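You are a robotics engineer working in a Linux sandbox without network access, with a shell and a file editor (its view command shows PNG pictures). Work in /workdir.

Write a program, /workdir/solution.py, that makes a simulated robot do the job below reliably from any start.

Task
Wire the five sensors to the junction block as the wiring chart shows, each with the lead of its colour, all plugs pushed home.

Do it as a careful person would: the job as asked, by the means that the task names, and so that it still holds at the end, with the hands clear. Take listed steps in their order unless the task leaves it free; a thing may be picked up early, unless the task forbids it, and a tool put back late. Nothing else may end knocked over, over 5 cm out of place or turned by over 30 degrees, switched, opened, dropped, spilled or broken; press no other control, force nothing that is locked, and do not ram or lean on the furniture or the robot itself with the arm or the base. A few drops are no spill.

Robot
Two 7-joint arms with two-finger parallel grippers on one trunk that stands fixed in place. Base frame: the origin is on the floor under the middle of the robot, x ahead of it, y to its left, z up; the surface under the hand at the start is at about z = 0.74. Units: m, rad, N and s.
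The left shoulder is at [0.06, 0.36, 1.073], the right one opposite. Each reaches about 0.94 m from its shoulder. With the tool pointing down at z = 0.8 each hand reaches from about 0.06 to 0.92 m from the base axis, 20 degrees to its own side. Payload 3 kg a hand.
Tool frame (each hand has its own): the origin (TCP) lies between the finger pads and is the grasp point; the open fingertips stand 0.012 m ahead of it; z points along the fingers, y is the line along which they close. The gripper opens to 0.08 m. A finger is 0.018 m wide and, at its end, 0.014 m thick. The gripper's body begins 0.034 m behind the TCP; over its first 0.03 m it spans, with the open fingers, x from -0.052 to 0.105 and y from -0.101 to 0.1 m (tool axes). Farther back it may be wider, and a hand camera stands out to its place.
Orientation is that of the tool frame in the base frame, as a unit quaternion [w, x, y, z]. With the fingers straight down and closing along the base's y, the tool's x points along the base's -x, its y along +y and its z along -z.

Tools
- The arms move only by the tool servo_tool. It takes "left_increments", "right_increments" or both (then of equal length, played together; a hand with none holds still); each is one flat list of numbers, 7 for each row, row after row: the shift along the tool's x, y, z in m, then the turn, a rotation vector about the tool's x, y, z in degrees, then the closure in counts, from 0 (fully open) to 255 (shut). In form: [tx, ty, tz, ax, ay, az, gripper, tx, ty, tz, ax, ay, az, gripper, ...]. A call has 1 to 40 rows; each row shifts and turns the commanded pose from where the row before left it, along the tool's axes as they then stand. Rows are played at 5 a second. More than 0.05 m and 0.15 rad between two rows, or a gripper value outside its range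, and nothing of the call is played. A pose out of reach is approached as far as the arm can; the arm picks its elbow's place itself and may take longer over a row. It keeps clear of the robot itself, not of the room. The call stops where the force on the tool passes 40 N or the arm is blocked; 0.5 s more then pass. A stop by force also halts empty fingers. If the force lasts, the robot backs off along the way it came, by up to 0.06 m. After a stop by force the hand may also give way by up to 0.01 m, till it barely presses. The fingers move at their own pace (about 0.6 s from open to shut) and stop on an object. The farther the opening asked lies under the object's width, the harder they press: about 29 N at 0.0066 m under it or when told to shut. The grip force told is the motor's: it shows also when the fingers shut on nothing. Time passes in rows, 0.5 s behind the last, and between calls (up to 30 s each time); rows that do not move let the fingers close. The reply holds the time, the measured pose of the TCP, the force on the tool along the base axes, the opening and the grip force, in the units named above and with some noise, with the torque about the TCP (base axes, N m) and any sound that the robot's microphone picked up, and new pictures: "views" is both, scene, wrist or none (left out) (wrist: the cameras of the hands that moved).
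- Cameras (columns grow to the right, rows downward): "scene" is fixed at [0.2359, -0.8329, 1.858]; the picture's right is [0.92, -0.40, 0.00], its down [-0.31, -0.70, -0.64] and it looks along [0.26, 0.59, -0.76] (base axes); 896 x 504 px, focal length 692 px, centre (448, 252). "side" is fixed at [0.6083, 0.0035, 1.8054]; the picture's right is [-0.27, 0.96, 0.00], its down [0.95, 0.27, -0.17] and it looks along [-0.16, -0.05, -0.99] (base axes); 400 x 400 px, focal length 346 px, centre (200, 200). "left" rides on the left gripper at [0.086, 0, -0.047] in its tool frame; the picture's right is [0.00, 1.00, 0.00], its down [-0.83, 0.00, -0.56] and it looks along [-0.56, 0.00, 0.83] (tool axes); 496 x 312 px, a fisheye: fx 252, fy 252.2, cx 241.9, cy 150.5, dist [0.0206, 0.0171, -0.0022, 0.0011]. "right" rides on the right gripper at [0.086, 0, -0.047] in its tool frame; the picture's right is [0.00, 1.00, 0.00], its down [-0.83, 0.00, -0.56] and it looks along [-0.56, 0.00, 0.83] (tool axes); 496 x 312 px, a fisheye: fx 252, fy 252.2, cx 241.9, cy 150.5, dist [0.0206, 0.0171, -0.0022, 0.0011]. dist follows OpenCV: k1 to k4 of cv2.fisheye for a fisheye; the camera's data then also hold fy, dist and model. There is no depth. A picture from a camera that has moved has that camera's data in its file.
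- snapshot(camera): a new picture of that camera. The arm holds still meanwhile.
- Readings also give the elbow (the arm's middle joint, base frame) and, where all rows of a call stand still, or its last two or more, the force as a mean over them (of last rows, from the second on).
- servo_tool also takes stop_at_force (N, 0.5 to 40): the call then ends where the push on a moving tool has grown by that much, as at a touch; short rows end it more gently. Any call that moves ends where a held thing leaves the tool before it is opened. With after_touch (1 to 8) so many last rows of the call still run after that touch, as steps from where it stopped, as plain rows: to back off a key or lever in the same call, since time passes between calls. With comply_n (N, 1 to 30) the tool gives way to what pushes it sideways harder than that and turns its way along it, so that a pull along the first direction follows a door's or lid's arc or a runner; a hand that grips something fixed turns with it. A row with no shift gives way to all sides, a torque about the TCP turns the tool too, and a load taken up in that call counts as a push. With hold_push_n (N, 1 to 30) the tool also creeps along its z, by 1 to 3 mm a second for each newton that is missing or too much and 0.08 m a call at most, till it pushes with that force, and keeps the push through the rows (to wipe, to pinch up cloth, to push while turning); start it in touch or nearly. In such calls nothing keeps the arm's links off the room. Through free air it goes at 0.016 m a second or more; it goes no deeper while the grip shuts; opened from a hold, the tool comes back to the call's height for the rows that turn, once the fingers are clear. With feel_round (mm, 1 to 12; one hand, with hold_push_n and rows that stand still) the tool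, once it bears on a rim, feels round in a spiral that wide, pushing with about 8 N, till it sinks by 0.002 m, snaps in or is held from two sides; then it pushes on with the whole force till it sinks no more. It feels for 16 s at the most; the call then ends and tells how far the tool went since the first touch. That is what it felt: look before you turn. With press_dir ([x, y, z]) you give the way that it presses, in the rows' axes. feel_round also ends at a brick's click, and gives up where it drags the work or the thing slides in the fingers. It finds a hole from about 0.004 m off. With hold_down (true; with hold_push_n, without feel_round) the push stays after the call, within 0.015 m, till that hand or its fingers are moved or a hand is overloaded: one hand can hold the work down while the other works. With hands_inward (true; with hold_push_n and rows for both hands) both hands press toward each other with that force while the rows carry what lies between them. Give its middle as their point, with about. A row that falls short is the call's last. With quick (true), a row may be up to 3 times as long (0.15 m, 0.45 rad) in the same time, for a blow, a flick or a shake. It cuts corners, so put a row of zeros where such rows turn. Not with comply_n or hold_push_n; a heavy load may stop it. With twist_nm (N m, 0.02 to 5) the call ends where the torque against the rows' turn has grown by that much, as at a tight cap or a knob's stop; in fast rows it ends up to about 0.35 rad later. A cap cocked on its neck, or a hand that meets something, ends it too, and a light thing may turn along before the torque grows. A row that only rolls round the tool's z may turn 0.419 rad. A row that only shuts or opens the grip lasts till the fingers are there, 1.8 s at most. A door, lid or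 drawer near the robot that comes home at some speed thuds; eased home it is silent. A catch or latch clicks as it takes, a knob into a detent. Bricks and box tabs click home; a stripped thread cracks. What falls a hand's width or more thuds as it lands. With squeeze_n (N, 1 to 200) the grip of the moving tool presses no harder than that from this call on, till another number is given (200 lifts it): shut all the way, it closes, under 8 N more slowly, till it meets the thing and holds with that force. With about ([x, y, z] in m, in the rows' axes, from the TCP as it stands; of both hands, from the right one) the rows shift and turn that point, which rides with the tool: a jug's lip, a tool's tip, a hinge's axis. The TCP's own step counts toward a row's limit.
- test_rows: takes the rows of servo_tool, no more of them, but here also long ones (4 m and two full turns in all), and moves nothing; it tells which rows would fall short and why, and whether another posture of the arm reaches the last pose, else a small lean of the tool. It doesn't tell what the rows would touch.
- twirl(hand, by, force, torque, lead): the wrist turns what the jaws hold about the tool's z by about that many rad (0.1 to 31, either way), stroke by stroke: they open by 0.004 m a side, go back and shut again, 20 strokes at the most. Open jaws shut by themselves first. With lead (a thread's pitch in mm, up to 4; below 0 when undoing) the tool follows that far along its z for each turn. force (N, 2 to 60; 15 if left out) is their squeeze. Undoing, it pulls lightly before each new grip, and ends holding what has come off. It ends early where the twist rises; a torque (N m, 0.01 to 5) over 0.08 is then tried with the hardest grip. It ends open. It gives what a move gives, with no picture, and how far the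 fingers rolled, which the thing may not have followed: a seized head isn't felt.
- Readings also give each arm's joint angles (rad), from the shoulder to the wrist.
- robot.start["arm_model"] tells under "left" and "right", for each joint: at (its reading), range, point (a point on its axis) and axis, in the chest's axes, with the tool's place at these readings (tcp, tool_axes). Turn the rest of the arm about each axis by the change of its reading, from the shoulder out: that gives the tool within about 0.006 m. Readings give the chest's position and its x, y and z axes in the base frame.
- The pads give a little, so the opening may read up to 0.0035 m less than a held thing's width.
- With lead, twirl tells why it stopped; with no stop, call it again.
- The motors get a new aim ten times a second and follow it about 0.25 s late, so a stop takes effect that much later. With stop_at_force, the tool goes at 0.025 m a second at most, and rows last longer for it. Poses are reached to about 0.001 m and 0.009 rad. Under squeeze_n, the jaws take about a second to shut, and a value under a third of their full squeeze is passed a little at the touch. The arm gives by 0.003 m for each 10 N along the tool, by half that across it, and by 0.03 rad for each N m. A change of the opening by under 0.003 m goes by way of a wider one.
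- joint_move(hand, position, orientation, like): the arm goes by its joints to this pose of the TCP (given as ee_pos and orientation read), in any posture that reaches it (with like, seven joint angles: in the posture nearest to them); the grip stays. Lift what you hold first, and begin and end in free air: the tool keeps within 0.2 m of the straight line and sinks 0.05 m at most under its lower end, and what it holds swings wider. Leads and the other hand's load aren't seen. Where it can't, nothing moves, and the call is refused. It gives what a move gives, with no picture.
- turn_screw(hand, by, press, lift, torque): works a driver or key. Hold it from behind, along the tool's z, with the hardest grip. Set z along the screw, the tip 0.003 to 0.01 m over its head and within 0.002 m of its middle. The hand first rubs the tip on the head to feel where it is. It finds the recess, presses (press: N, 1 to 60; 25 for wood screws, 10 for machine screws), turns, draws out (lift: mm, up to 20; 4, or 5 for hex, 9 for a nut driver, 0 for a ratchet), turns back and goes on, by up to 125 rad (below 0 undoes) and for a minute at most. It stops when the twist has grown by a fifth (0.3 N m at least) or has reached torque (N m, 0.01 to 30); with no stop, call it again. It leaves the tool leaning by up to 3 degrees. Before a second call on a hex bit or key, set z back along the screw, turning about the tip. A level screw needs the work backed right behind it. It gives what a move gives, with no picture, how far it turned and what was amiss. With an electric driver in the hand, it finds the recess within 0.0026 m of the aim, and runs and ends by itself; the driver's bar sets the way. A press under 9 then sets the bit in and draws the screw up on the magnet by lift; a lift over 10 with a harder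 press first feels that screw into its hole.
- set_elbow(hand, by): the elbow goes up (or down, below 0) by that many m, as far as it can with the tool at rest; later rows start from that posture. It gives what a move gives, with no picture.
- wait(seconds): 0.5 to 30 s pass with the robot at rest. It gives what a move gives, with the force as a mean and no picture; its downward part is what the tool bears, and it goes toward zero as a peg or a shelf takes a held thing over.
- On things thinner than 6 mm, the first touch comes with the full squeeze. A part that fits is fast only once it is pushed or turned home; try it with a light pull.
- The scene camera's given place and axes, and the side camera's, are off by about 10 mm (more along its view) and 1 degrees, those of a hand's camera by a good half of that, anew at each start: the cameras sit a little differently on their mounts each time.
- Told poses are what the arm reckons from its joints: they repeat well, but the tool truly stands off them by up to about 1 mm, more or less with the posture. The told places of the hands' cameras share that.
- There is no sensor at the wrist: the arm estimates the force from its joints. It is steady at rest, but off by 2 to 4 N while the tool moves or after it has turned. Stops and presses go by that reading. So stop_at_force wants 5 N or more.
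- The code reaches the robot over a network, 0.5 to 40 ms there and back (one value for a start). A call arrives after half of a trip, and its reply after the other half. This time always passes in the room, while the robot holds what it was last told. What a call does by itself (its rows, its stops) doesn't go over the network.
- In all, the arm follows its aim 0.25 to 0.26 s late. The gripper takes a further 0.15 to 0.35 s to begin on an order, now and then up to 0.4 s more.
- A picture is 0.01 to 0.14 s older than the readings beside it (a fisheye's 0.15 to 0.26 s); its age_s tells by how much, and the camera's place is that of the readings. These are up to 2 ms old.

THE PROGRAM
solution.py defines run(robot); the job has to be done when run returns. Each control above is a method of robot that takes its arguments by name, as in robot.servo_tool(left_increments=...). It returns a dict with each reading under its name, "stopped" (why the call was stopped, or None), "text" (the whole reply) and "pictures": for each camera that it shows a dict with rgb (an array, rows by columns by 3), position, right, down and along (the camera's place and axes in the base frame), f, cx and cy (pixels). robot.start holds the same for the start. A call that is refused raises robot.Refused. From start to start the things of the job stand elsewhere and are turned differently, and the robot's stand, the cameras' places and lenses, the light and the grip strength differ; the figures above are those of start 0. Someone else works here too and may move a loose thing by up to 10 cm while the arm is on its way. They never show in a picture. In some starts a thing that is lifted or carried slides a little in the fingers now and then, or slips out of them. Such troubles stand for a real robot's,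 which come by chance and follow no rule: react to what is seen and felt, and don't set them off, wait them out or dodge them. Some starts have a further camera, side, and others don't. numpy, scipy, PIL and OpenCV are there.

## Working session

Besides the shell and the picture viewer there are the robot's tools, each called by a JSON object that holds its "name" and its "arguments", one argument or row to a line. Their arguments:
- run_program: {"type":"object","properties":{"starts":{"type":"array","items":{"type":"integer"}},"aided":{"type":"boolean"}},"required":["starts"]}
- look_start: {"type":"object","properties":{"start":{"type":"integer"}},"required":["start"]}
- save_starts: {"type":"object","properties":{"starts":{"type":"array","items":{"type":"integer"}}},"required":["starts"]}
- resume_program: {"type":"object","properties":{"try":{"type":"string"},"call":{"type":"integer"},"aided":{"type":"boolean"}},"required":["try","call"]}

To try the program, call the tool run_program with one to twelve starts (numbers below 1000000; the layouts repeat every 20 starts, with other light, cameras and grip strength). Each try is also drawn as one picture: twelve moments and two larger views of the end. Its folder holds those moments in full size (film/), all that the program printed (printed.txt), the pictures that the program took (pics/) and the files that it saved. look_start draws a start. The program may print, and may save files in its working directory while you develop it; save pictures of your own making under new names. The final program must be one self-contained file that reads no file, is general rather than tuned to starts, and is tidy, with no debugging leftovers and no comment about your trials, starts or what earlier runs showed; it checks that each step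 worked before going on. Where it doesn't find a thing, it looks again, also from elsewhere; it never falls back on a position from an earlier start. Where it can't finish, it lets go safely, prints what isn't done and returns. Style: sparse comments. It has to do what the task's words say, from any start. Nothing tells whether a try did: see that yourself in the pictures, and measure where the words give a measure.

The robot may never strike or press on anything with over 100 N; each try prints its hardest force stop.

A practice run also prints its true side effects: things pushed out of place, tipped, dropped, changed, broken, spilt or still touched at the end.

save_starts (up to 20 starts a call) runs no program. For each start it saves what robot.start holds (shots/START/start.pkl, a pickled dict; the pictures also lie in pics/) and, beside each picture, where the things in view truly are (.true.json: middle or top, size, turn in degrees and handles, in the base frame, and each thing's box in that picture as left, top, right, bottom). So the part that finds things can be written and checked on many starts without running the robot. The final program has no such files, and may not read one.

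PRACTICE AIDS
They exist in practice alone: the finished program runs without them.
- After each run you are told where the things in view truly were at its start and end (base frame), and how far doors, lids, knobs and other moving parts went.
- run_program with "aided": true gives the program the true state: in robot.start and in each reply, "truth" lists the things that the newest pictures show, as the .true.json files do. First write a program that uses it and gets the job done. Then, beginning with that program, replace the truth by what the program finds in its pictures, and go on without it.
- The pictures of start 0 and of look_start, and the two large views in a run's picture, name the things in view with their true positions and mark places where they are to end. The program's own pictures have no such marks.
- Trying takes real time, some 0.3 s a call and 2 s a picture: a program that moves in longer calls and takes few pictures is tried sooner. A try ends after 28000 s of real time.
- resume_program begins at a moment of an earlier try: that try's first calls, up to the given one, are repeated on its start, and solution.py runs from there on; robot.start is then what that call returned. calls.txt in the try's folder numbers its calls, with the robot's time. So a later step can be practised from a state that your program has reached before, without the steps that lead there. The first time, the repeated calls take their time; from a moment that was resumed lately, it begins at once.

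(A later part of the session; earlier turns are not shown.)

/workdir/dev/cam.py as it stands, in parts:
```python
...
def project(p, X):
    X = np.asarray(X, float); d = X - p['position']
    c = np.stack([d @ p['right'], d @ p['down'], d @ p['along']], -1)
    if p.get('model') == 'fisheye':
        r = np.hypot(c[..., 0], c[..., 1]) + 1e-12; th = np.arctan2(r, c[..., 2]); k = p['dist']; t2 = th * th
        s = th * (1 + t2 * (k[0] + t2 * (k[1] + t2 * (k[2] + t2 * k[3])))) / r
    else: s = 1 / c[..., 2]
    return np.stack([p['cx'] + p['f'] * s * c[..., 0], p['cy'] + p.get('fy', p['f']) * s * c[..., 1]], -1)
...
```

View /workdir/v/a.jpg

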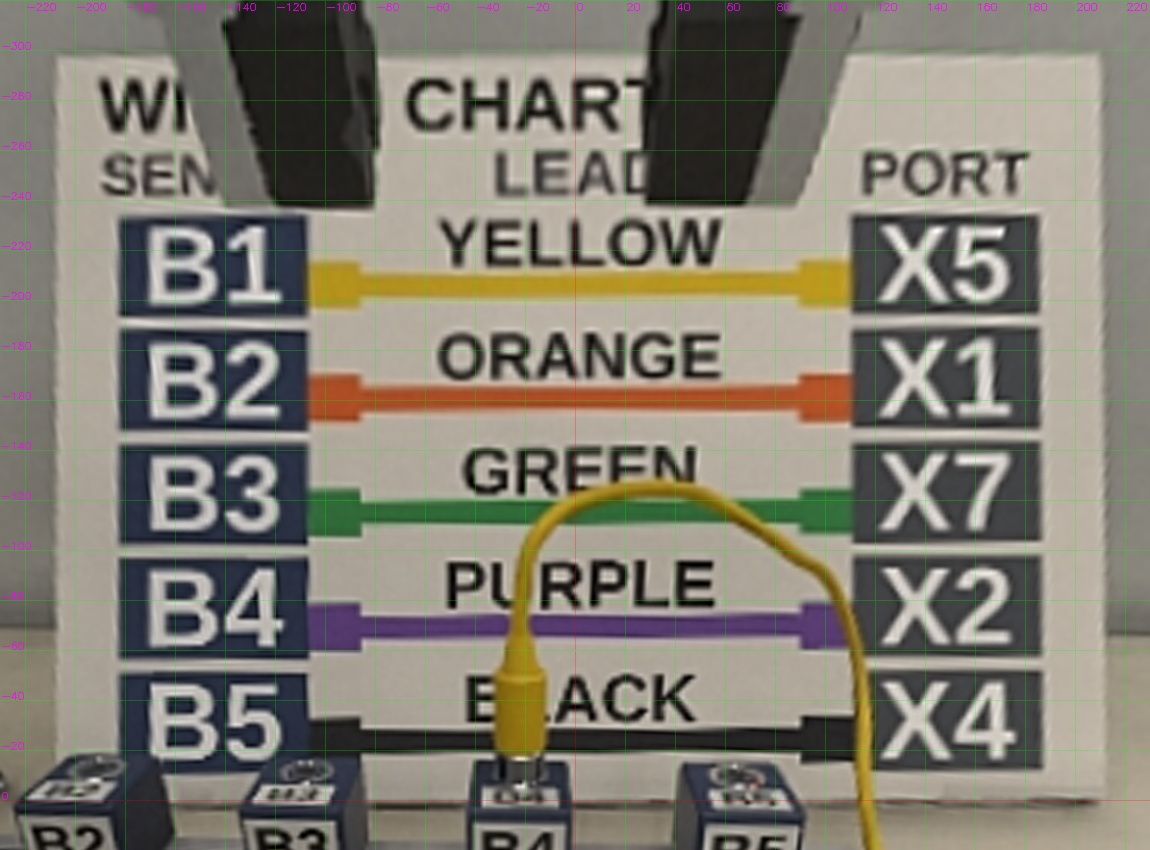

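```bash
mkdir -p /workdir/dev/parts && cd /workdir/dev
cat > parts/p1.py <<'EOF'
"""Wire five sensors to a junction block as the wiring chart shows.

A plug is taken off the bench with the hand tilted over its cable, so that a quarter
turn about the jaws' line stands it upright over its socket.
"""
import itertools

import cv2
import numpy as np
from scipy.optimize import least_squares, linear_sum_assignment
from scipy.spatial import cKDTree
from scipy.spatial.transform import Rotation

UP = np.array([0.0, 0.0, 1.0])
BENCH_Z = 0.74

# The hand camera in tool axes: its place, and its right, down and along as columns.
CAMERA_AT = np.array([0.086, 0.0, -0.047])
CAMERA_AXES = np.array([[0, 1, 0], [-0.827, 0, -0.5622], [-0.5622, 0, 0.827]]).T


class Setback(Exception):
    """A step didn't work; the scene has to be looked at anew."""


# ---------------------------------------------------------------- geometry

def unit(v):
    v = np.asarray(v, float)
    return v / (np.linalg.norm(v, axis=-1, keepdims=True) + 1e-12)


def length(v):
    return np.linalg.norm(v, axis=-1)


def wrap(degrees):
    return (degrees + 180.0) % 360.0 - 180.0


def bearing(v):
    return np.degrees(np.arctan2(v[..., 1], v[..., 0]))


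def toward(heading, dip=0.0):
    h, d = np.broadcast_arrays(np.radians(heading), np.radians(dip))
    return np.stack([np.cos(h) * np.cos(d), np.sin(h) * np.cos(d), -np.sin(d)], -1)


def grid(*ranges):
    return np.stack(np.meshgrid(*ranges, indexing='ij'), -1).reshape(-1, len(ranges)).astype(float)


def spin(axis, angle):
    """Rotation matrices about one axis for any array of angles (rad)."""
    k = np.cross(np.eye(3), axis)
    angle = np.asarray(angle)[..., None, None]
    return np.eye(3) + np.sin(angle) * k + (1 - np.cos(angle)) * (k @ k)


def axes_of(pose):
    """Tool axes of poses [x, y, z, heading, pitch, roll].

    The heading is where the camera side faces; a positive pitch raises that side.
    """
    h, p, r = np.moveaxis(np.radians(np.asarray(pose, float)[..., -3:]), -1, 0)
    return spin(UP, h) @ spin([1, 0, 0], r) @ spin([0, -1, 0], p) @ np.diag([1.0, -1.0, -1.0])


def angles_of(axes):
    turn = Rotation.from_matrix(axes @ np.diag([1.0, -1.0, -1.0]))
    return turn.as_euler('ZXY', degrees=True)[..., [0, 2, 1]] * [1, -1, 1]


def pose_with(tool_point, place, angles):
    """Poses with these angles that bring a point of the tool to a place."""
    angles = np.asarray(angles, float)
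    position = place - (axes_of(angles) @ np.asarray(tool_point)[..., None])[..., 0]
    return np.concatenate([position, np.broadcast_to(angles, position.shape)], -1)


def shifted(pose, by):
    return pose + np.r_[by, 0, 0, 0]


def climb(score, start, steps, rounds=5):
    """Pattern search for the maximum of a score that takes many points at once."""
    steps = np.array(steps, float)
    moves = grid(*[(0, -1, 1)] * len(steps))
    moves = moves[np.abs(moves).sum(1) <= 2]
    at = np.array(start, float)
    for _ in range(rounds):
        for _ in range(12):
            values = score(at + moves * steps)
            best = np.argmax(values)
            at = at + moves[best] * steps
            if best == 0:
                break
        steps /= 2
    return at, values[best]


def box(x, y, z):
    return np.array([sorted(x), sorted(y), sorted(z)], float).T


def corners(boxes):
    return np.concatenate([grid(*b.T) for b in boxes])


def finger_boxes(gap):
    g = gap / 2
    shapes = [(0.009, 0.0, 0.0145, -0.008, 0.012), (0.010, 0.004, 0.021, -0.018, -0.008),
              (0.011, 0.004, 0.027, -0.036, -0.018)]
    return [box((-w, w), (side * (g + a), side * (g + b)), (back, front))
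            for w, a, b, back, front in shapes for side in (-1, 1)]


PALM = box((-0.020, 0.020), (-0.102, 0.102), (-0.110, -0.034))
HAND = [PALM,
        box((-0.030, 0.030), (-0.070, 0.070), (-0.110, -0.060)),
        box((-0.052, -0.020), (-0.019, 0.019), (-0.084, -0.044)),
        box((0.020, 0.080), (-0.006, 0.006), (-0.092, -0.066)),
        box((0.080, 0.096), (-0.013, 0.013), (-0.080, -0.050)),
        box((0.074, 0.107), (-0.013, 0.013), (-0.074, -0.061)),
        box((-0.045, 0.045), (-0.075, 0.075), (-0.160, -0.105)),
        box((-0.045, 0.045), (-0.045, 0.045), (-0.290, -0.160))]


def box_distance(points, boxes):
    """Signed distance of points from the nearest of some boxes."""
    nearest = np.full(points.shape[:-1], np.inf)
    x, y, z = (np.ascontiguousarray(points[..., i]) for i in range(3))
    for low, high in boxes:
        a, b, c = (np.maximum(lo - v, v - hi) for v, lo, hi in zip((x, y, z), low, high))
        outside = np.sqrt(np.maximum(a, 0) ** 2 + np.maximum(b, 0) ** 2 + np.maximum(c, 0) ** 2)
        nearest = np.minimum(nearest, outside + np.minimum(np.maximum(np.maximum(a, b), c), 0))
    return nearest


# ---------------------------------------------------------------- pictures

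class View:
    """A picture of a hand camera, with the camera's mounting error taken out."""

    def __init__(self, picture, hand, mount, gap):
        self.hand = hand
        self.rgb = np.asarray(picture['rgb'], np.float32)
        self.grey = self.rgb.mean(2)
        self.focal = np.array([picture['f'], picture.get('fy', picture['f'])])
        self.centre = np.array([picture['cx'], picture['cy']])
        self.dist = np.array(picture['dist'], float)
        self.told_position = np.array(picture['position'], float)
        self.told_axes = Rotation.from_matrix(
            np.stack([picture[k] for k in ('right', 'down', 'along')], 1)).as_matrix()
        self.remount(mount)
        self.tool_axes = self.told_axes @ CAMERA_AXES.T
        self.tool_position = self.told_position - self.tool_axes @ CAMERA_AT
        self.clear = np.ones(self.grey.shape, np.float32)
        self.hide(finger_boxes(gap), self.tool_position, self.tool_axes, 5)

    def remount(self, mount):
        self.position = self.told_position + self.told_axes @ mount[:3]
        self.axes = self.told_axes @ Rotation.from_rotvec(mount[3:]).as_matrix()

    def hide(self, boxes, position, axes, border):
        for b in boxes:
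            hull = cv2.convexHull(np.round(self.project(corners([b]) @ axes.T + position)).astype(np.int32))
            cv2.fillConvexPoly(self.clear, hull, 0)
            cv2.polylines(self.clear, [hull], True, 0, border)

    def _stretch(self, angle):
        a, k = angle * angle, self.dist
        return 1 + a * (k[0] + a * (k[1] + a * (k[2] + a * k[3])))

    def project(self, points):
        local = (points - self.position) @ self.axes
        off = np.hypot(local[..., 0], local[..., 1]) + 1e-12
        angle = np.arctan2(off, local[..., 2])
        return self.centre + self.focal * local[..., :2] * (angle * self._stretch(angle) / off)[..., None]

    def rays(self, pixels):
        flat = (np.asarray(pixels, float) - self.centre) / self.focal
        angle = radius = length(flat)
        for _ in range(6):
            angle = radius / self._stretch(angle)
        local = np.concatenate([unit(flat) * np.sin(angle)[..., None], np.cos(angle)[..., None]], -1)
        return local @ self.axes.T

    def sample(self, image, points):
        """An image's values at points of the room; zero outside the picture."""
        pixels = np.clip(self.project(points), -9, 9999).reshape(-1, 2).astype(np.float32)
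        count = len(pixels)
        pixels = np.resize(pixels, (count // 1024 + 1, 1024, 2))
        values = cv2.remap(image, pixels, None, cv2.INTER_LINEAR)
        return values.reshape(-1, *image.shape[2:])[:count].reshape(points.shape[:-1] + image.shape[2:])

    def patch(self, image, middle, across, down, half, step):
        """A flat rectangle of the room as an upright picture."""
        u, v = (np.arange(-round(h / step), round(h / step) + 1) * step for h in half)
        return self.sample(image, middle + u[None, :, None] * across + v[:, None, None] * down)


EOF
cat > parts/p2.py <<'EOF'
# ---------------------------------------------------------------- block, rail and chart

class Fixture:
    """A row or grid of upright sockets, each with a white label in front of it."""

    def __init__(self, sockets, height, label_offset, label_half, faces):
        self.layout = np.array(sockets, float)
        self.height = height
        self.label_offset = np.array([label_offset, 0.0])
        self.label_half = np.array(label_half)
        self.faces = faces
        self.place = None
        self.floor = BENCH_Z

    @property
    def ahead(self):
        return toward(self.place[2])

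    @property
    def left(self):
        return toward(self.place[2] + 90)

    def at(self, flat):
        flat = np.asarray(flat, float)
        origin = np.r_[self.place[:2], self.floor + self.height]
        return origin + flat[..., :1] * self.ahead + flat[..., 1:] * self.left

    def sockets(self):
        return self.at(self.layout)

    def labels(self):
        return self.at(self.layout + self.label_offset)

    def stencil(self, flat):
        """1 on the labels, -1 on the dark faces round them."""
        shade = np.zeros(flat.shape[:-1], np.float32)
        for middle, half in self.faces:
            shade[(np.abs(flat - middle) < half).all(-1)] = -1
        for middle in self.layout:
            shade[length(flat - middle) < 0.008] = 0
            shade[(np.abs(flat - middle - self.label_offset) < self.label_half[::-1]).all(-1)] = 1
        return shade

    def find(self, view):
        """Best place (x, y, heading) in a view from above, and the labels' contrast there."""
        step, reach, size = 0.002, 0.44, 70
        middle = np.r_[view.position[:2], self.floor + self.height]
        picture = view.patch(view.grey * view.clear, middle, [0, 1, 0], [1, 0, 0], (reach, reach), step)
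        shade = np.log(np.maximum(picture, 0.3 * np.median(view.grey)))
        spots = cv2.morphologyEx(shade, cv2.MORPH_TOPHAT, np.ones((13, 13)))
        cells = grid(*[np.arange(-size, size + 1) * step] * 2).reshape(2 * size + 1, -1, 2)
        best = (None, -1.0)
        for heading in np.arange(-88, 90, 2.0):
            stencil = self.stencil(cells @ spin(UP, np.radians(heading))[:2, :2])
            weights = (stencil > 0) / np.sum(stencil > 0) - (stencil < 0) / np.sum(stencil < 0)
            match = cv2.matchTemplate(spots, weights.astype(np.float32), cv2.TM_CCORR)
            _, value, _, (column, row) = cv2.minMaxLoc(match)
            if value > best[1]:
                best = (np.r_[middle[:2] + (np.array([row, column]) + size) * step - reach, heading], value)
        return best

    def spot_labels(self, view, reach):
        """(index, pixel) of each label whose whole rim shows near where it is expected."""
        step, rim = 0.00025, 5
        w, h = np.round(self.label_half / step).astype(int)
        u, v = np.meshgrid(np.arange(-w - rim, w + rim + 1), np.arange(-h - rim, h + rim + 1))
        sides = []
        for inward, along in ((w - u, abs(v) < h), (w + u, abs(v) < h), (h - v, abs(u) < w), (h + v, abs(u) < w)):
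            edge = np.sign(inward) * (abs(inward) <= rim) * along
            sides.append((edge / np.sum(edge > 0)).astype(np.float32))
        half = np.array([w + rim, h + rim]) * step + reach
        found = []
        for index, middle in enumerate(self.labels()):
            frame = (-self.left, -self.ahead)
            shade = np.log(view.patch(view.grey, middle, *frame, half, step) + 0.3 * np.median(view.grey))
            edges = np.array([cv2.matchTemplate(shade, side, cv2.TM_CCORR) for side in sides])
            match = edges.mean(0) + np.sort(edges, 0)[1]
            row, column = np.unravel_index(np.argmax(match), match.shape)
            seen = middle + (column * step - reach) * frame[0] + (row * step - reach) * frame[1]
            inside = 0 < min(row, column) and max(row, column) < len(match) - 1
            whole = view.patch(view.clear, seen, *frame, self.label_half + 0.002, 0.002).min() > 0.9
            if inside and whole and edges[:, row, column].min() > 0.08 and match[row, column] > 0.35:
                found.append((index, view.project(seen)))
        return found


def junction_block():
    ports = [(x, y) for x in (0.025, -0.025) for y in (0.072, 0.024, -0.024, -0.072)]
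    return Fixture(ports, 0.032, -0.0165, (0.0112, 0.0067), [((-0.0035, 0), (0.0465, 0.102))])


def sensor_rail():
    sensors = [(0.0, y) for y in (0.12, 0.06, 0.0, -0.06, -0.12)]
    return Fixture(sensors, 0.058, -0.015, (0.0102, 0.0057), [((-0.005, y), (0.0165, 0.014)) for _, y in sensors])


def calibrate(views, fixtures, mounts):
    """Fit the fixtures' places and the cameras' mounts to the labels. Returns the error in pixels."""
    hands = sorted(mounts)

    def apply(x):
        for i, hand in enumerate(hands):
            mounts[hand][:] = x[6 * i:6 * i + 6]
        for i, fixture in enumerate(fixtures):
            fixture.place, fixture.floor = x[13 + 3 * i:16 + 3 * i].copy(), x[12]
        for view in views:
            view.remount(mounts[view.hand])

    def misses(x):
        apply(x)
        slack = x[19:].reshape(-1, 3)
        return np.concatenate([(views[v].project(fixture.labels()[index] + slack[v]) - pixels).ravel()
                               for v, fixture, index, pixels in sightings])

    def residuals(x):
        miss = misses(x) / 0.3
        miss = np.sign(miss) * np.sqrt(2 * (np.hypot(1, miss) - 1))
        return np.r_[miss, x[:12] / np.tile(np.repeat([0.005, 0.012], 3), 2),
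                     (x[12] - BENCH_Z) / 0.004, x[19:] / 0.0003]

    x = np.r_[np.concatenate([mounts[hand] for hand in hands]), fixtures[0].floor,
              np.concatenate([f.place for f in fixtures]), np.zeros(3 * len(views))]
    for reach in (0.016, 0.004, 0.0015):
        sightings = []
        for (v, view), fixture in itertools.product(enumerate(views), fixtures):
            found = fixture.spot_labels(view, reach)
            if len(found) > 1:
                sightings.append((v, fixture, [f[0] for f in found], np.array([f[1] for f in found])))
        if any(sum(views[v].hand == hand and f is fixture for v, f, _, _ in sightings) < 2
               for hand in {view.hand for view in views} for fixture in fixtures):
            return np.inf
        x = least_squares(residuals, x, x_scale='jac', max_nfev=40).x
        error = np.median(np.abs(misses(x)))
    return error


class Chart:
    """The sloping card: five rows of a sensor's tag, a coloured line and a port's tag."""
    SIZE = (0.42, 0.30)
    SLOPE = 60.0
    ROWS = 0.214 - 0.0455 * np.arange(5)
    COLUMNS = (-0.147, 0.147)

    def __init__(self):
        self.place = None

    def at(self, flat, place=None):
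        place = (self.place if place is None else place)[..., None, :]
        foot = np.concatenate([place[..., :2], np.full_like(place[..., :1], BENCH_Z + 0.004)], -1)
        flat = np.atleast_2d(flat)
        return foot + flat[:, :1] * toward(place[..., 2] - 90) + flat[:, 1:] * toward(place[..., 2], -self.SLOPE)

    def find(self, view, near):
        """Fit the card's place; returns the contrast of its tags."""
        def contrast(margin, blur):
            shade = np.log(cv2.GaussianBlur(view.grey, (0, 0), blur) + 20)
            image = np.dstack([shade * view.clear, view.clear])
            tags = grid(self.COLUMNS, self.ROWS)
            outer = np.sign(tags[:, :1]) * [1, 0]
            edges = [(tags + 0.038 * outer, outer * margin), (tags - 0.038 * outer + [0, 0.011], -outer * margin)]
            edges += [(tags + [u, 0.02 * v], np.tile([0, v * 0.002], (10, 1)))
                      for u in (-0.032, 0.032) for v in (-1, 1)] * (margin < 0.005)
            rim, out = (np.concatenate(part) for part in zip(*edges))

            def score(places):
                a, b = (view.sample(image, self.at(flat, places)) for flat in (rim + out, rim - out))
                return (np.minimum(a[..., 0] - b[..., 0], 0.6) * (a[..., 1] * b[..., 1] > 0.99)).mean(-1)
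            return score

        places = near + grid(np.arange(-0.12, 0.2, 0.01), np.arange(-0.3, 0.3, 0.006), np.arange(-36, 37, 3))
        rough, fine = contrast(0.007, 1.5), contrast(0.002, 0.6)
        values = np.concatenate([rough(part) for part in np.array_split(places, 20)])
        fits = [climb(fine, places[i], (0.004, 0.004, 1.5), 4) for i in np.argsort(-values)[:40]]
        self.place, value = max(fits, key=lambda fit: fit[1])
        return value

    def tags(self, view, column):
        across, down = toward(self.place[2] - 90), -toward(self.place[2], -self.SLOPE)
        return [-view.patch(view.grey, middle, across, down, (0.034, 0.0185), 0.0005)
                for middle in self.at(grid([self.COLUMNS[column]], self.ROWS))]

    def readable(self, view):
        spots = grid(self.COLUMNS, self.ROWS)[:, None] + grid((-0.028, 0, 0.028), (-0.016, 0.016))
        return view.sample(view.clear, self.at(spots.reshape(-1, 2))).min() > 0.9

    def inks(self, view):
        """The colour of each row's line, as a share of the paper's."""
        def median(us, v):
            return np.median(view.sample(view.rgb, self.at(grid(us, [v]))), 0)
        ends = (-0.102, -0.098, -0.094, 0.094, 0.098, 0.102)
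        return np.array([median(ends, v - 0.008) / median(ends, v + 0.013) for v in self.ROWS])


def lettering(patch):
    """Dark print on a light patch, brought to one size and contrast."""
    low, high = np.percentile(patch, (4, 85))
    ink = np.clip((high - patch) / (high - low + 1e-6), 0, 1).astype(np.float32)
    m = cv2.moments(np.maximum(ink - 0.3, 0) + 1e-6)
    x, y = m['m10'] / m['m00'], m['m01'] / m['m00']
    sx, sy = np.sqrt(m['mu20'] / m['m00']) / 16, np.sqrt(m['mu02'] / m['m00']) / 10
    warp = np.array([[sx, 0, x - 36 * sx], [0, sy, y - 23 * sy]])
    return cv2.GaussianBlur(cv2.warpAffine(ink, warp, (72, 46), flags=cv2.WARP_INVERSE_MAP | cv2.INTER_LINEAR),
                            (0, 0), 1.2)


def match_tags(tags, fixture, views):
    """For each tag of the chart, the socket whose label reads the same; and the poorest likeness."""
    labels = []
    for middle in fixture.labels():
        frame = (middle, -fixture.left, -fixture.ahead, fixture.label_half - 0.0009, 0.00015)
        whole = [v for v in views if v.patch(v.clear, *frame).min() > 0.9]
        whole.sort(key=lambda v: length(v.position - middle) ** 2 / (v.position - middle)[2])
        labels.append([lettering(v.patch(v.grey, *frame)) for v in whole[:3]])
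    likeness = np.zeros((len(tags), len(labels)))
    for (i, tag), (j, prints) in itertools.product(enumerate(tags), enumerate(labels)):
        digit = lettering(tag)[3:-3, 38:-3]
        likeness[i, j] = max((cv2.matchTemplate(p[:, 33:], digit, cv2.TM_CCOEFF_NORMED).max() for p in prints),
                             default=0)
    rows, sockets = linear_sum_assignment(-likeness)
    return sockets, likeness[rows, sockets].min()


EOF
cat > parts/p4.py <<'EOF'
# ---------------------------------------------------------------- arms

class Arm:
    def __init__(self, robot, hand, reading):
        self.robot, self.hand, self.reading = robot, hand, reading
        self.side = 1 if hand == 'left' else -1
        model = robot.start['arm_model'][hand]
        chest, turn = np.array(robot.start['chest position']), np.array(robot.start['chest axes'])
        self.zero, self.limits = np.array(model['at']), np.array(model['range']).T
        self.pivots = np.array(model['point'] + [model['tcp']]) @ turn + chest
        self.hinges = unit(np.array(model['axis']) @ turn)
        self.tool = (np.array(model['tool_axes']) @ turn).T
        self.mount = np.zeros(6)
        self.closure = 0
        self.aim = None

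    def read(self, name):
        return np.array(self.reading[f'{self.hand}_{name}'], float)

    @property
    def gap(self):
        return float(self.read('finger_gap'))

    @property
    def pose(self):
        position = self.read('ee_pos')
        angles = angles_of(Rotation.from_quat(np.roll(self.read('orientation'), -1)).as_matrix())
        wound = 180 + bearing(position - self.pivots[0]) + self.side * np.degrees(self.read('joint angles')[6])
        return np.r_[position, wound + wrap(angles[0] - wound), angles[1:]]

    def unwound(self, poses):
        """The same poses, with headings counted so that they lie in the wrist's range."""
        poses = np.array(poses, float)
        middle = 180 + bearing(poses[..., :3] - self.pivots[0]) + self.side * np.degrees(self.limits[:, 6].mean())
        poses[..., 3] = middle + wrap(poses[..., 3] - middle)
        return poses

    def chain(self, joints):
        """Points on the joints' axes (the TCP last), those axes, and the tool's axes."""
        turn = np.broadcast_to(np.eye(3), (len(joints), 3, 3))
        points, hinges = [np.tile(self.pivots[0], (len(joints), 1))], []
        for i in range(7):
            hinges.append(turn @ self.hinges[i])
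            turn = turn @ spin(self.hinges[i], joints[:, i] - self.zero[i])
            points.append(points[-1] + turn @ (self.pivots[i + 1] - self.pivots[i]))
        return np.stack(points, 1), np.stack(hinges, 1), turn @ self.tool

    def postures(self, poses):
        """Elbow-up joint angles for poses, and their room to the limits (below 0: out of reach)."""
        poses = np.atleast_2d(poses)
        goal = axes_of(poses)
        reach = poses[:, :3] - 0.2 * goal[:, :, 2] - self.pivots[0]
        joints = np.tile([0, 0.3, 0, 2.0, 0, 0.9, 0.0], (len(poses), 1))
        joints[:, 0] = -self.side * np.radians(bearing(reach))
        joints[:, 6] = self.side * np.radians(poses[:, 3] - 180 - bearing(reach))
        low, high = self.limits
        for turn in range(45):
            joints = np.clip(joints, low, high)
            points, hinges, axes = self.chain(joints)
            error = np.c_[poses[:, :3] - points[:, 7],
                          0.3 * Rotation.from_matrix(goal @ axes.transpose(0, 2, 1)).as_rotvec()]
            slopes = np.concatenate([np.cross(hinges, points[:, 7:] - points[:, :7]), 0.3 * hinges], 2)
            ease = 0.5 * (np.maximum(low + 0.4 - joints, 0) - np.maximum(joints - high + 0.4, 0))
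            ease[:, 2] -= 0.03 * joints[:, 2]
            ease *= turn < 38
            rest = error - np.einsum('nij,ni->nj', slopes, ease)
            pull = np.linalg.solve(slopes.transpose(0, 2, 1) @ slopes + 3e-4 * np.eye(6), rest[..., None])
            change = (slopes @ pull)[..., 0] + ease
            joints = joints + change / np.maximum(1, np.abs(change).max(1, keepdims=True) / 0.3)
        room = np.minimum(np.minimum(joints - low, high - joints).min(1), joints[:, 3] - 0.65)
        return joints, np.where(length(error) < 0.002, room, -1.0)

    def rows(self, poses):
        poses = np.asarray(poses)
        axes = axes_of(poses)
        shifts = np.einsum('nji,nj->ni', axes[:-1], np.diff(poses[:, :3], axis=0))
        turns = Rotation.from_matrix(axes[:-1].transpose(0, 2, 1) @ axes[1:]).as_rotvec(degrees=True)
        return np.c_[shifts, turns, np.full(len(shifts), self.closure)]

    def play(self, rows, **options):
        """Play rows; returns why they were stopped, if they were."""
        for first in range(0, len(rows), 40):
            increments = {f'{self.hand}_increments': np.ravel(rows[first:first + 40]).tolist()}
            self.reading.update(self.robot.servo_tool(**increments, **options))
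            if self.reading['stopped']:
                self.aim = None
                return self.reading['stopped']
        return None

    def commanded(self):
        return self.pose if self.aim is None else self.aim

    def move(self, *poses, speed=0.2, rest=0, **options):
        """Go through poses, easing in and out; returns why the move was stopped, if it was."""
        path = np.array([self.commanded(), *poses], float)
        legs = np.diff(path, axis=0)
        marks = np.r_[0, np.cumsum(np.maximum(length(legs[:, :3]) / (0.2 * speed),
                                              (length(legs[:, 3:]) + 0.3 * np.abs(legs[:, 4])) / 8.0) + 1e-6)]
        count = next(n for n in itertools.count(1) if pace(n).sum() >= marks[-1])
        ticks = np.r_[0, np.cumsum(pace(count)) / pace(count).sum(), [1] * rest] * marks[-1]
        rows = self.rows(np.stack([np.interp(ticks, marks, column) for column in path.T], 1))
        self.aim = path[-1]
        return self.play(rows, **options)

    def jaws(self, gap, rows=1):
        self.closure = int(np.clip(round(255 * (1 - gap / 0.08)), 0, 255))
        self.play([[0] * 6 + [self.closure]] * rows)

    def look(self):
        picture = self.robot.snapshot(camera=self.hand)['pictures'][self.hand]
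        return View(picture, self.hand, self.mount, self.gap)


def pace(count):
    """Relative lengths of so many rows, short at both ends."""
    rows = np.arange(count) + 0.5
    return np.minimum(np.minimum(rows, count - rows) / 2.0, 1.0)


def viewpoint(target, distance, angles):
    """Poses whose hand camera has the target a little above the middle of its picture."""
    sight = CAMERA_AXES @ [0, -0.08, 1.0]
    return pose_with(CAMERA_AT + np.multiply.outer(distance, sight), target, angles)


EOF
cat > hook.py <<'EOF'


# ---- development recorder
import pickle as _pk
_log = open('log.pkl', 'wb')
def note(kind, **kw):
    _pk.dump(dict(kind=kind, **kw), _log); _log.flush()
class _Rec:
    def __init__(s, r): s.r = r; s.start = r.start; s.Refused = r.Refused; s.n = 0; s.last = {}; s.truth = None; s.pic = 0
    def __getattr__(s, name):
        f = getattr(s.r, name)
        def g(**kw):
            out = f(**kw); s.n += 1
            if 'time' in out: s.last = {k: v for k, v in out.items() if k not in ('pictures', 'truth', 'text')}
            if out.get('truth'): s.truth = out['truth']
            extra = [l for l in out['text'].split('\n') if not l.startswith(('left', 'right', 'chest', 'time', 'taken'))]
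            if extra: print('   [%d t=%.0f]' % (s.n, s.last.get('time', 0)), ' | '.join(extra)[:170])
            note('call', n=s.n, name=name, kw={k: (len(v) // 7 if k.endswith('increments') else v) for k, v in kw.items()}, out={k: v for k, v in out.items() if k != 'text'}, extra=extra, last=s.last)
            return out
        return g
_run = run
def run(robot):
    global REC
    np.set_printoptions(suppress=True, precision=4, linewidth=200)
    note('start', start={k: v for k, v in robot.start.items() if k != 'pictures'})
    REC = _Rec(robot)
    _run(REC)
EOF
cat > build.py <<'EOF'
import sys,glob
src=''.join(open(f).read() for f in sorted(glob.glob('/workdir/dev/parts/p*.py')))
open('/workdir/dev/sol.py','w').write(src)
for a in sys.argv[1:]: src+=open('/workdir/dev/'+a).read()
open('/workdir/solution.py','w').write(src)
compile(src,'s','exec')
EOF
cat > exp1.py <<'EOF'
def run(robot):
    reading = dict(robot.start)
    L, R = Arm(robot, 'left', reading), Arm(robot, 'right', reading)
    block, rail = junction_block(), sensor_rail()
    def shot(a, p):
        p = a.unwound(p); j, room = a.postures(p)
        st = a.move(p, rest=1); print(a.hand, p, a.pose - p, st, '\n    ', j[0], room, a.read('joint angles')); return a.look()
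    L.move(np.array([0.42, 0.45, 1.08, 180, 0, 0]))
    v = shot(R, viewpoint(np.array([0.56, 0, 0.76]), 0.36, [180, 28, 0]))
    for f in (block, rail):
        f.place, val = f.find(v); print(f.place, val)
    h = block.place[2] + 180
    mid = (block.at([0, 0]) + rail.at([0, 0])) / 2
    for a in (R, L):
        s = a.side
        shot(a, viewpoint(rail.at([0.12, 0]) + 0.07 * UP, 0.36, [h, -12, 0]))
        shot(a, viewpoint(block.at([0, 0]), 0.15, [h, 25, 0]))
        shot(a, viewpoint(rail.at([-0.02, 0]), 0.17, [h, 15, 0]))
        shot(a, viewpoint(mid - 0.02 * block.ahead, 0.24, [h - s * 85, 0, 0]))
        shot(a, viewpoint(mid - 0.02 * block.ahead, 0.24, [h + s * 75, -10, 0]))
        side = block.at([0.03, s * 0.27]) - 0.03 * UP
        shot(a, viewpoint(side, 0.3, [h + s * 80, 30, 0]))
        shot(a, viewpoint(side, 0.27, [h + s * 80, 0, 0]))
        shot(a, viewpoint(side, 0.3, [h, 5, 0]))
        a.move(np.array([0.42, s * 0.45, 1.08, 180, 0, 0]))
EOF
python3 build.py exp1.py hook.py
```

```text
(no output)
```

{"name": "run_program", "arguments": {
  "starts": [1,5],
  "aided": true
}}

```text
start 1: the program ran to its end; ended at 62 s after 37 calls; force stops 0; side effects: none; picture: runs/006_start1/film.png
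truly, at the start (base frame, m): yellow lead middle [0.635, -0.322, 0.744]; yellow plug middle [0.666, -0.212, 0.747], turned -27.0 degrees; yellow plug middle [0.709, -0.235, 0.747], turned -30.0 degrees; orange lead middle [0.552, 0.188, 0.743]; orange plug middle [0.489, 0.095, 0.747], turned -14.0 degrees; orange plug middle [0.534, 0.075, 0.747], turned -20.0 degrees; green lead middle [0.772, 0.322, 0.743]; green plug middle [0.724, 0.218, 0.747], turned 164.0 degrees; green plug middle [0.771, 0.207, 0.747], turned 154.0 degrees; purple lead middle [0.627, -0.348, 0.746]; purple plug middle [0.54, -0.27, 0.748], turned 3.0 degrees; purple plug middle [0.583, -0.245, 0.747], turned 25.0 degrees; black lead middle [0.51, 0.279, 0.744]; black plug middle [0.488, 0.165, 0.747], turned -179.0 degrees; black plug middle [0.556, 0.172, 0.747], turned -124.0 degrees; wiring chart middle [0.94, -0.129, 0.873], turned -98.0 degrees
truly, at the end (base frame, m): yellow lead middle [0.635, -0.322, 0.744]; yellow plug middle [0.666, -0.212, 0.747], turned -27.0 degrees; yellow plug middle [0.709, -0.235, 0.747], turned -30.0 degrees; orange lead middle [0.552, 0.188, 0.743]; orange plug middle [0.489, 0.095, 0.747], turned -14.0 degrees; orange plug middle [0.534, 0.075, 0.747], turned -20.0 degrees; green lead middle [0.772, 0.322, 0.743]; green plug middle [0.724, 0.218, 0.747], turned 164.0 degrees; green plug middle [0.771, 0.207, 0.747], turned 154.0 degrees; purple lead middle [0.627, -0.348, 0.746]; purple plug middle [0.54, -0.27, 0.748], turned 3.0 degrees; purple plug middle [0.583, -0.245, 0.747], turned 25.0 degrees; black lead middle [0.51, 0.279, 0.744]; black plug middle [0.488, 0.165, 0.747], turned -179.0 degrees; black plug middle [0.556, 0.172, 0.747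], turned -124.0 degrees
0017  4.654 ] None 
     [-0.2265  0.3434  0.0849  1.914   0.5225  1.1213  0.965 ] [1.1119] [-0.016  0.29  -0.209  2.028  0.564  1.197  0.88 ]
right [  0.6307  -0.2691   0.9304 100.       0.       0.    ] [-0.0549 -0.0288 -0.0134 -0.0643  0.7444  4.8157] None 
     [ 0.1576  0.2679 -0.0001  2.104  -0.0001  0.7698  1.5541] [0.5229] [ 0.291  0.182 -0.176  2.257  0.058  0.791  1.473]
right [  0.5951  -0.3163   0.9613 180.       5.       0.    ] [-0.0519 -0.0288 -0.0112 -0.0199  4.9842 -0.2284] None 
     [0.0779 0.1472 0.0013 2.1643 0.0084 0.9172 0.0741] [0.8726] [ 0.154  0.066 -0.127  2.292  0.021  0.958  0.012]
left [  0.7389   0.0075   1.1098 180.     -12.       0.    ] [-0.0005 -0.      0.0001  0.1139  0.1799  0.0118] None 
     [ 0.5127  0.607  -0.0164  1.1469 -0.0969  1.2048  0.5261] [0.4969] [ 0.36   0.618  0.216  1.141 -0.244  1.222  0.593]
left [  0.6549  -0.0463   0.843  180.      25.       0.    ] [-0.      0.0005 -0.0003 -0.0248 -0.0418 -0.1119] None 
     [0.5182 1.1786 0.0431 0.7429 0.18   1.5985 0.5124] [0.0929] [ 0.415  1.192  0.284  0.749 -0.033  1.59   0.579]
left [  0.7728   0.0124   0.8954 180.      15.       0.    ] [-0.095  -0.0472 -0.0412  0.0684  7.9572  0.3369] None 
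     [0.3948 1.2431 0.1042 0.5    0.0098 1.5978 0.4404] [-1.] [ 0.443  1.309  0.234  0.489 -0.016  1.696  0.545]
left [ 0.6641  0.0156  0.9473 95.      0.      0.    ] [-0.0868 -0.0476 -0.0269 -0.0068  0.5092  7.9354] None 
     [ 0.5183  0.572   0.0001  1.5738 -0.0001  0.9958 -0.9654] [0.9238] [ 0.171  0.595  0.538  1.698 -0.239  1.042 -0.705]
left [  0.6513  -0.076    0.9391 255.     -10.       0.    ] [-0.0878 -0.047  -0.0255 -0.1523  2.1743 -7.7671] None 
     [ 1.061   0.8578 -0.5877  1.2446  0.289   1.213   1.8313] [0.2456] [ 0.833  0.742 -0.073  1.344 -0.005  1.241  2.072]
left [  0.6482   0.2758   0.9592 260.      30.       0.    ] [-0.0856 -0.0469 -0.0247 -0.0299  1.3066 -7.7593] None 
     [-0.0761  0.3239  0.0959  1.9552  0.5745  1.0339  1.07  ] [1.0069] [ 0.206  0.208 -0.106  2.185  0.66   1.038  1.108]
left [  0.6307   0.1765   0.9304 260.       0.       0.    ] [-0.089  -0.0469 -0.0223  0.141   1.4928 -7.8467] None 
     [ 0.354   0.3245 -0.0443  2.0182  0.0196  0.7992  1.6942] [0.3827] [ 0.504  0.25  -0.075  2.173  0.103  0.846  1.758]
left [  0.5951   0.2237   0.9613 180.       5.       0.    ] [-0.0849 -0.0471 -0.0181  0.1266  7.7438  0.1011] None 
     [0.2401 0.1879 0.0044 2.1079 0.0252 0.9305 0.2282] [0.929] [0.344 0.101 0.017 2.26  0.094 0.99  0.304]

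start 5: the program ran to its end; ended at 62 s after 37 calls; force stops 0; side effects: none; picture: runs/006_start5/film.png
truly, at the start (base frame, m): yellow lead middle [0.722, -0.421, 0.743]; yellow plug middle [0.718, -0.306, 0.747], turned 167.0 degrees; yellow plug middle [0.765, -0.315, 0.747], turned -8.0 degrees; orange lead middle [0.542, 0.163, 0.743]; orange plug middle [0.564, 0.051, 0.747], turned -161.0 degrees; orange plug middle [0.608, 0.07, 0.747], turned 26.0 degrees; green lead middle [0.731, 0.218, 0.743]; green plug middle [0.763, 0.108, 0.747], turned 29.0 degrees; green plug middle [0.805, 0.131, 0.747], turned -159.0 degrees; purple lead middle [0.642, -0.456, 0.743]; purple plug middle [0.589, -0.355, 0.747], turned -167.0 degrees; purple plug middle [0.635, -0.342, 0.747], turned 17.0 degrees; black lead middle [0.724, 0.152, 0.746]; black plug middle [0.691, 0.046, 0.747], turned -12.0 degrees; black plug middle [0.738, 0.036, 0.747], turned -11.0 degrees
truly, at the end (base frame, m): yellow lead middle [0.722, -0.421, 0.743]; yellow plug middle [0.718, -0.306, 0.747], turned 167.0 degrees; yellow plug middle [0.765, -0.315, 0.747], turned -8.0 degrees; orange lead middle [0.542, 0.163, 0.743]; orange plug middle [0.564, 0.051, 0.747], turned -161.0 degrees; orange plug middle [0.608, 0.07, 0.747], turned 26.0 degrees; green lead middle [0.731, 0.218, 0.743]; green plug middle [0.763, 0.108, 0.747], turned 29.0 degrees; green plug middle [0.805, 0.131, 0.747], turned -159.0 degrees; purple lead middle [0.642, -0.456, 0.743]; purple plug middle [0.589, -0.355, 0.747], turned -167.0 degrees; purple plug middle [0.635, -0.342, 0.747], turned 17.0 degrees; black lead middle [0.724, 0.152, 0.746]; black plug middle [0.691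, 0.046, 0.747], turned -12.0 degrees; black plug middle [0.738, 0.036, 0.747], turned -11.0 degrees
   [-0.3011  0.5252  0.0787  1.6269  0.4644  1.2466  0.9602] [0.9769] [-0.141  0.25  -0.22   1.99   0.379  1.531  0.991]
right [  0.6822  -0.3304   0.9304 100.       0.       0.    ] [-0.1844 -0.0269  0.0254  0.5382  3.8624 21.0119] None 
     [ 0.0477  0.3854 -0.0001  1.9231 -0.      0.8329  1.4441] [0.6328] [ 0.094  0.042 -0.091  2.288  0.007  1.183  1.4  ]
right [  0.6466  -0.3776   0.9613 180.       5.       0.    ] [-0.1702 -0.0269  0.036   0.0588 21.599  -0.2494] None 
     [-0.0289  0.282  -0.0006  1.9716 -0.0029  0.9751 -0.0274] [1.0653] [ 0.037 -0.016 -0.126  2.243 -0.04   1.377 -0.072]
left [  0.8222   0.0288   1.1098 180.     -12.       0.    ] [-0.0164  0.0165 -0.002   0.114   0.2938  0.0117] None 
     [ 0.4553  0.9262 -0.0679  0.6236 -0.0292  1.3839  0.4207] [-1.] [ 0.396  1.014  0.089  0.447 -0.162  1.497  0.433]
left [  0.7064  -0.1076   0.843  180.      25.       0.    ] [  0.0669   0.1184   0.195    0.2291 -27.2915   0.0046] None 
     [0.4984 1.3204 0.2253 0.5    0.0142 1.6196 0.598 ] [-1.] [ 0.442  1.044  0.058  0.532 -0.07   1.531  0.475]
left [  0.8564   0.019    0.8954 180.      15.       0.    ] [ -0.0782  -0.0013   0.1487   0.1063 -17.7493   0.3463] None 
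     [0.3533 1.2514 0.0958 0.5    0.0033 1.5107 0.396 ] [-1.] [ 0.431  1.054  0.058  0.499 -0.068  1.543  0.461]
left [ 0.7316 -0.0107  0.9473 95.      0.      0.    ] [ -0.0886  -0.0004   0.1084   0.1751  -1.6263 -17.6813] None 
     [ 0.5043  0.8505  0.0001  1.098  -0.0002  1.1929 -0.9795] [0.448] [ 0.38   0.33   0.243  1.751 -0.339  0.836 -0.686]
left [  0.7188  -0.1023   0.9391 255.     -10.       0.    ] [-0.0854 -0.0006  0.105  -0.6372 -4.4998 17.3748] None 
     [ 0.7608  1.1336 -0.2976  0.6395  0.1096  1.4359  1.913 ] [-1.] [ 1.206  0.618 -0.597  1.436 -0.033  1.014  2.077]
left [  0.6997   0.2145   0.9592 260.      30.       0.    ] [-0.0907 -0.0012  0.0976 -0.2007 -2.8815 17.4846] None 
     [0.0158 0.4751 0.1017 1.7336 0.5572 1.0473 1.1916] [0.8853] [ 0.789 -0.03  -0.62   2.227  0.691  0.768  1.019]
left [  0.6822   0.1152   0.9304 260.       0.       0.    ] [-0.0808 -0.0007  0.0938 -0.5761 -2.9857 17.8727] None 
     [ 0.4998  0.5172 -0.143   1.7175  0.0891  0.9131  1.7166] [0.3604] [ 0.916  0.082 -0.476  2.199 -0.166  0.586  1.963]
left [  0.6466   0.1624   0.9613 180.       5.       0.    ] [ -0.0888  -0.0007   0.0807   0.2017 -17.9709   0.2535] None 
     [0.3136 0.3701 0.0051 1.8396 0.0298 1.0148 0.3012] [1.1896] [ 0.984 -0.112 -0.581  2.32  -0.223  0.716  0.555]
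```

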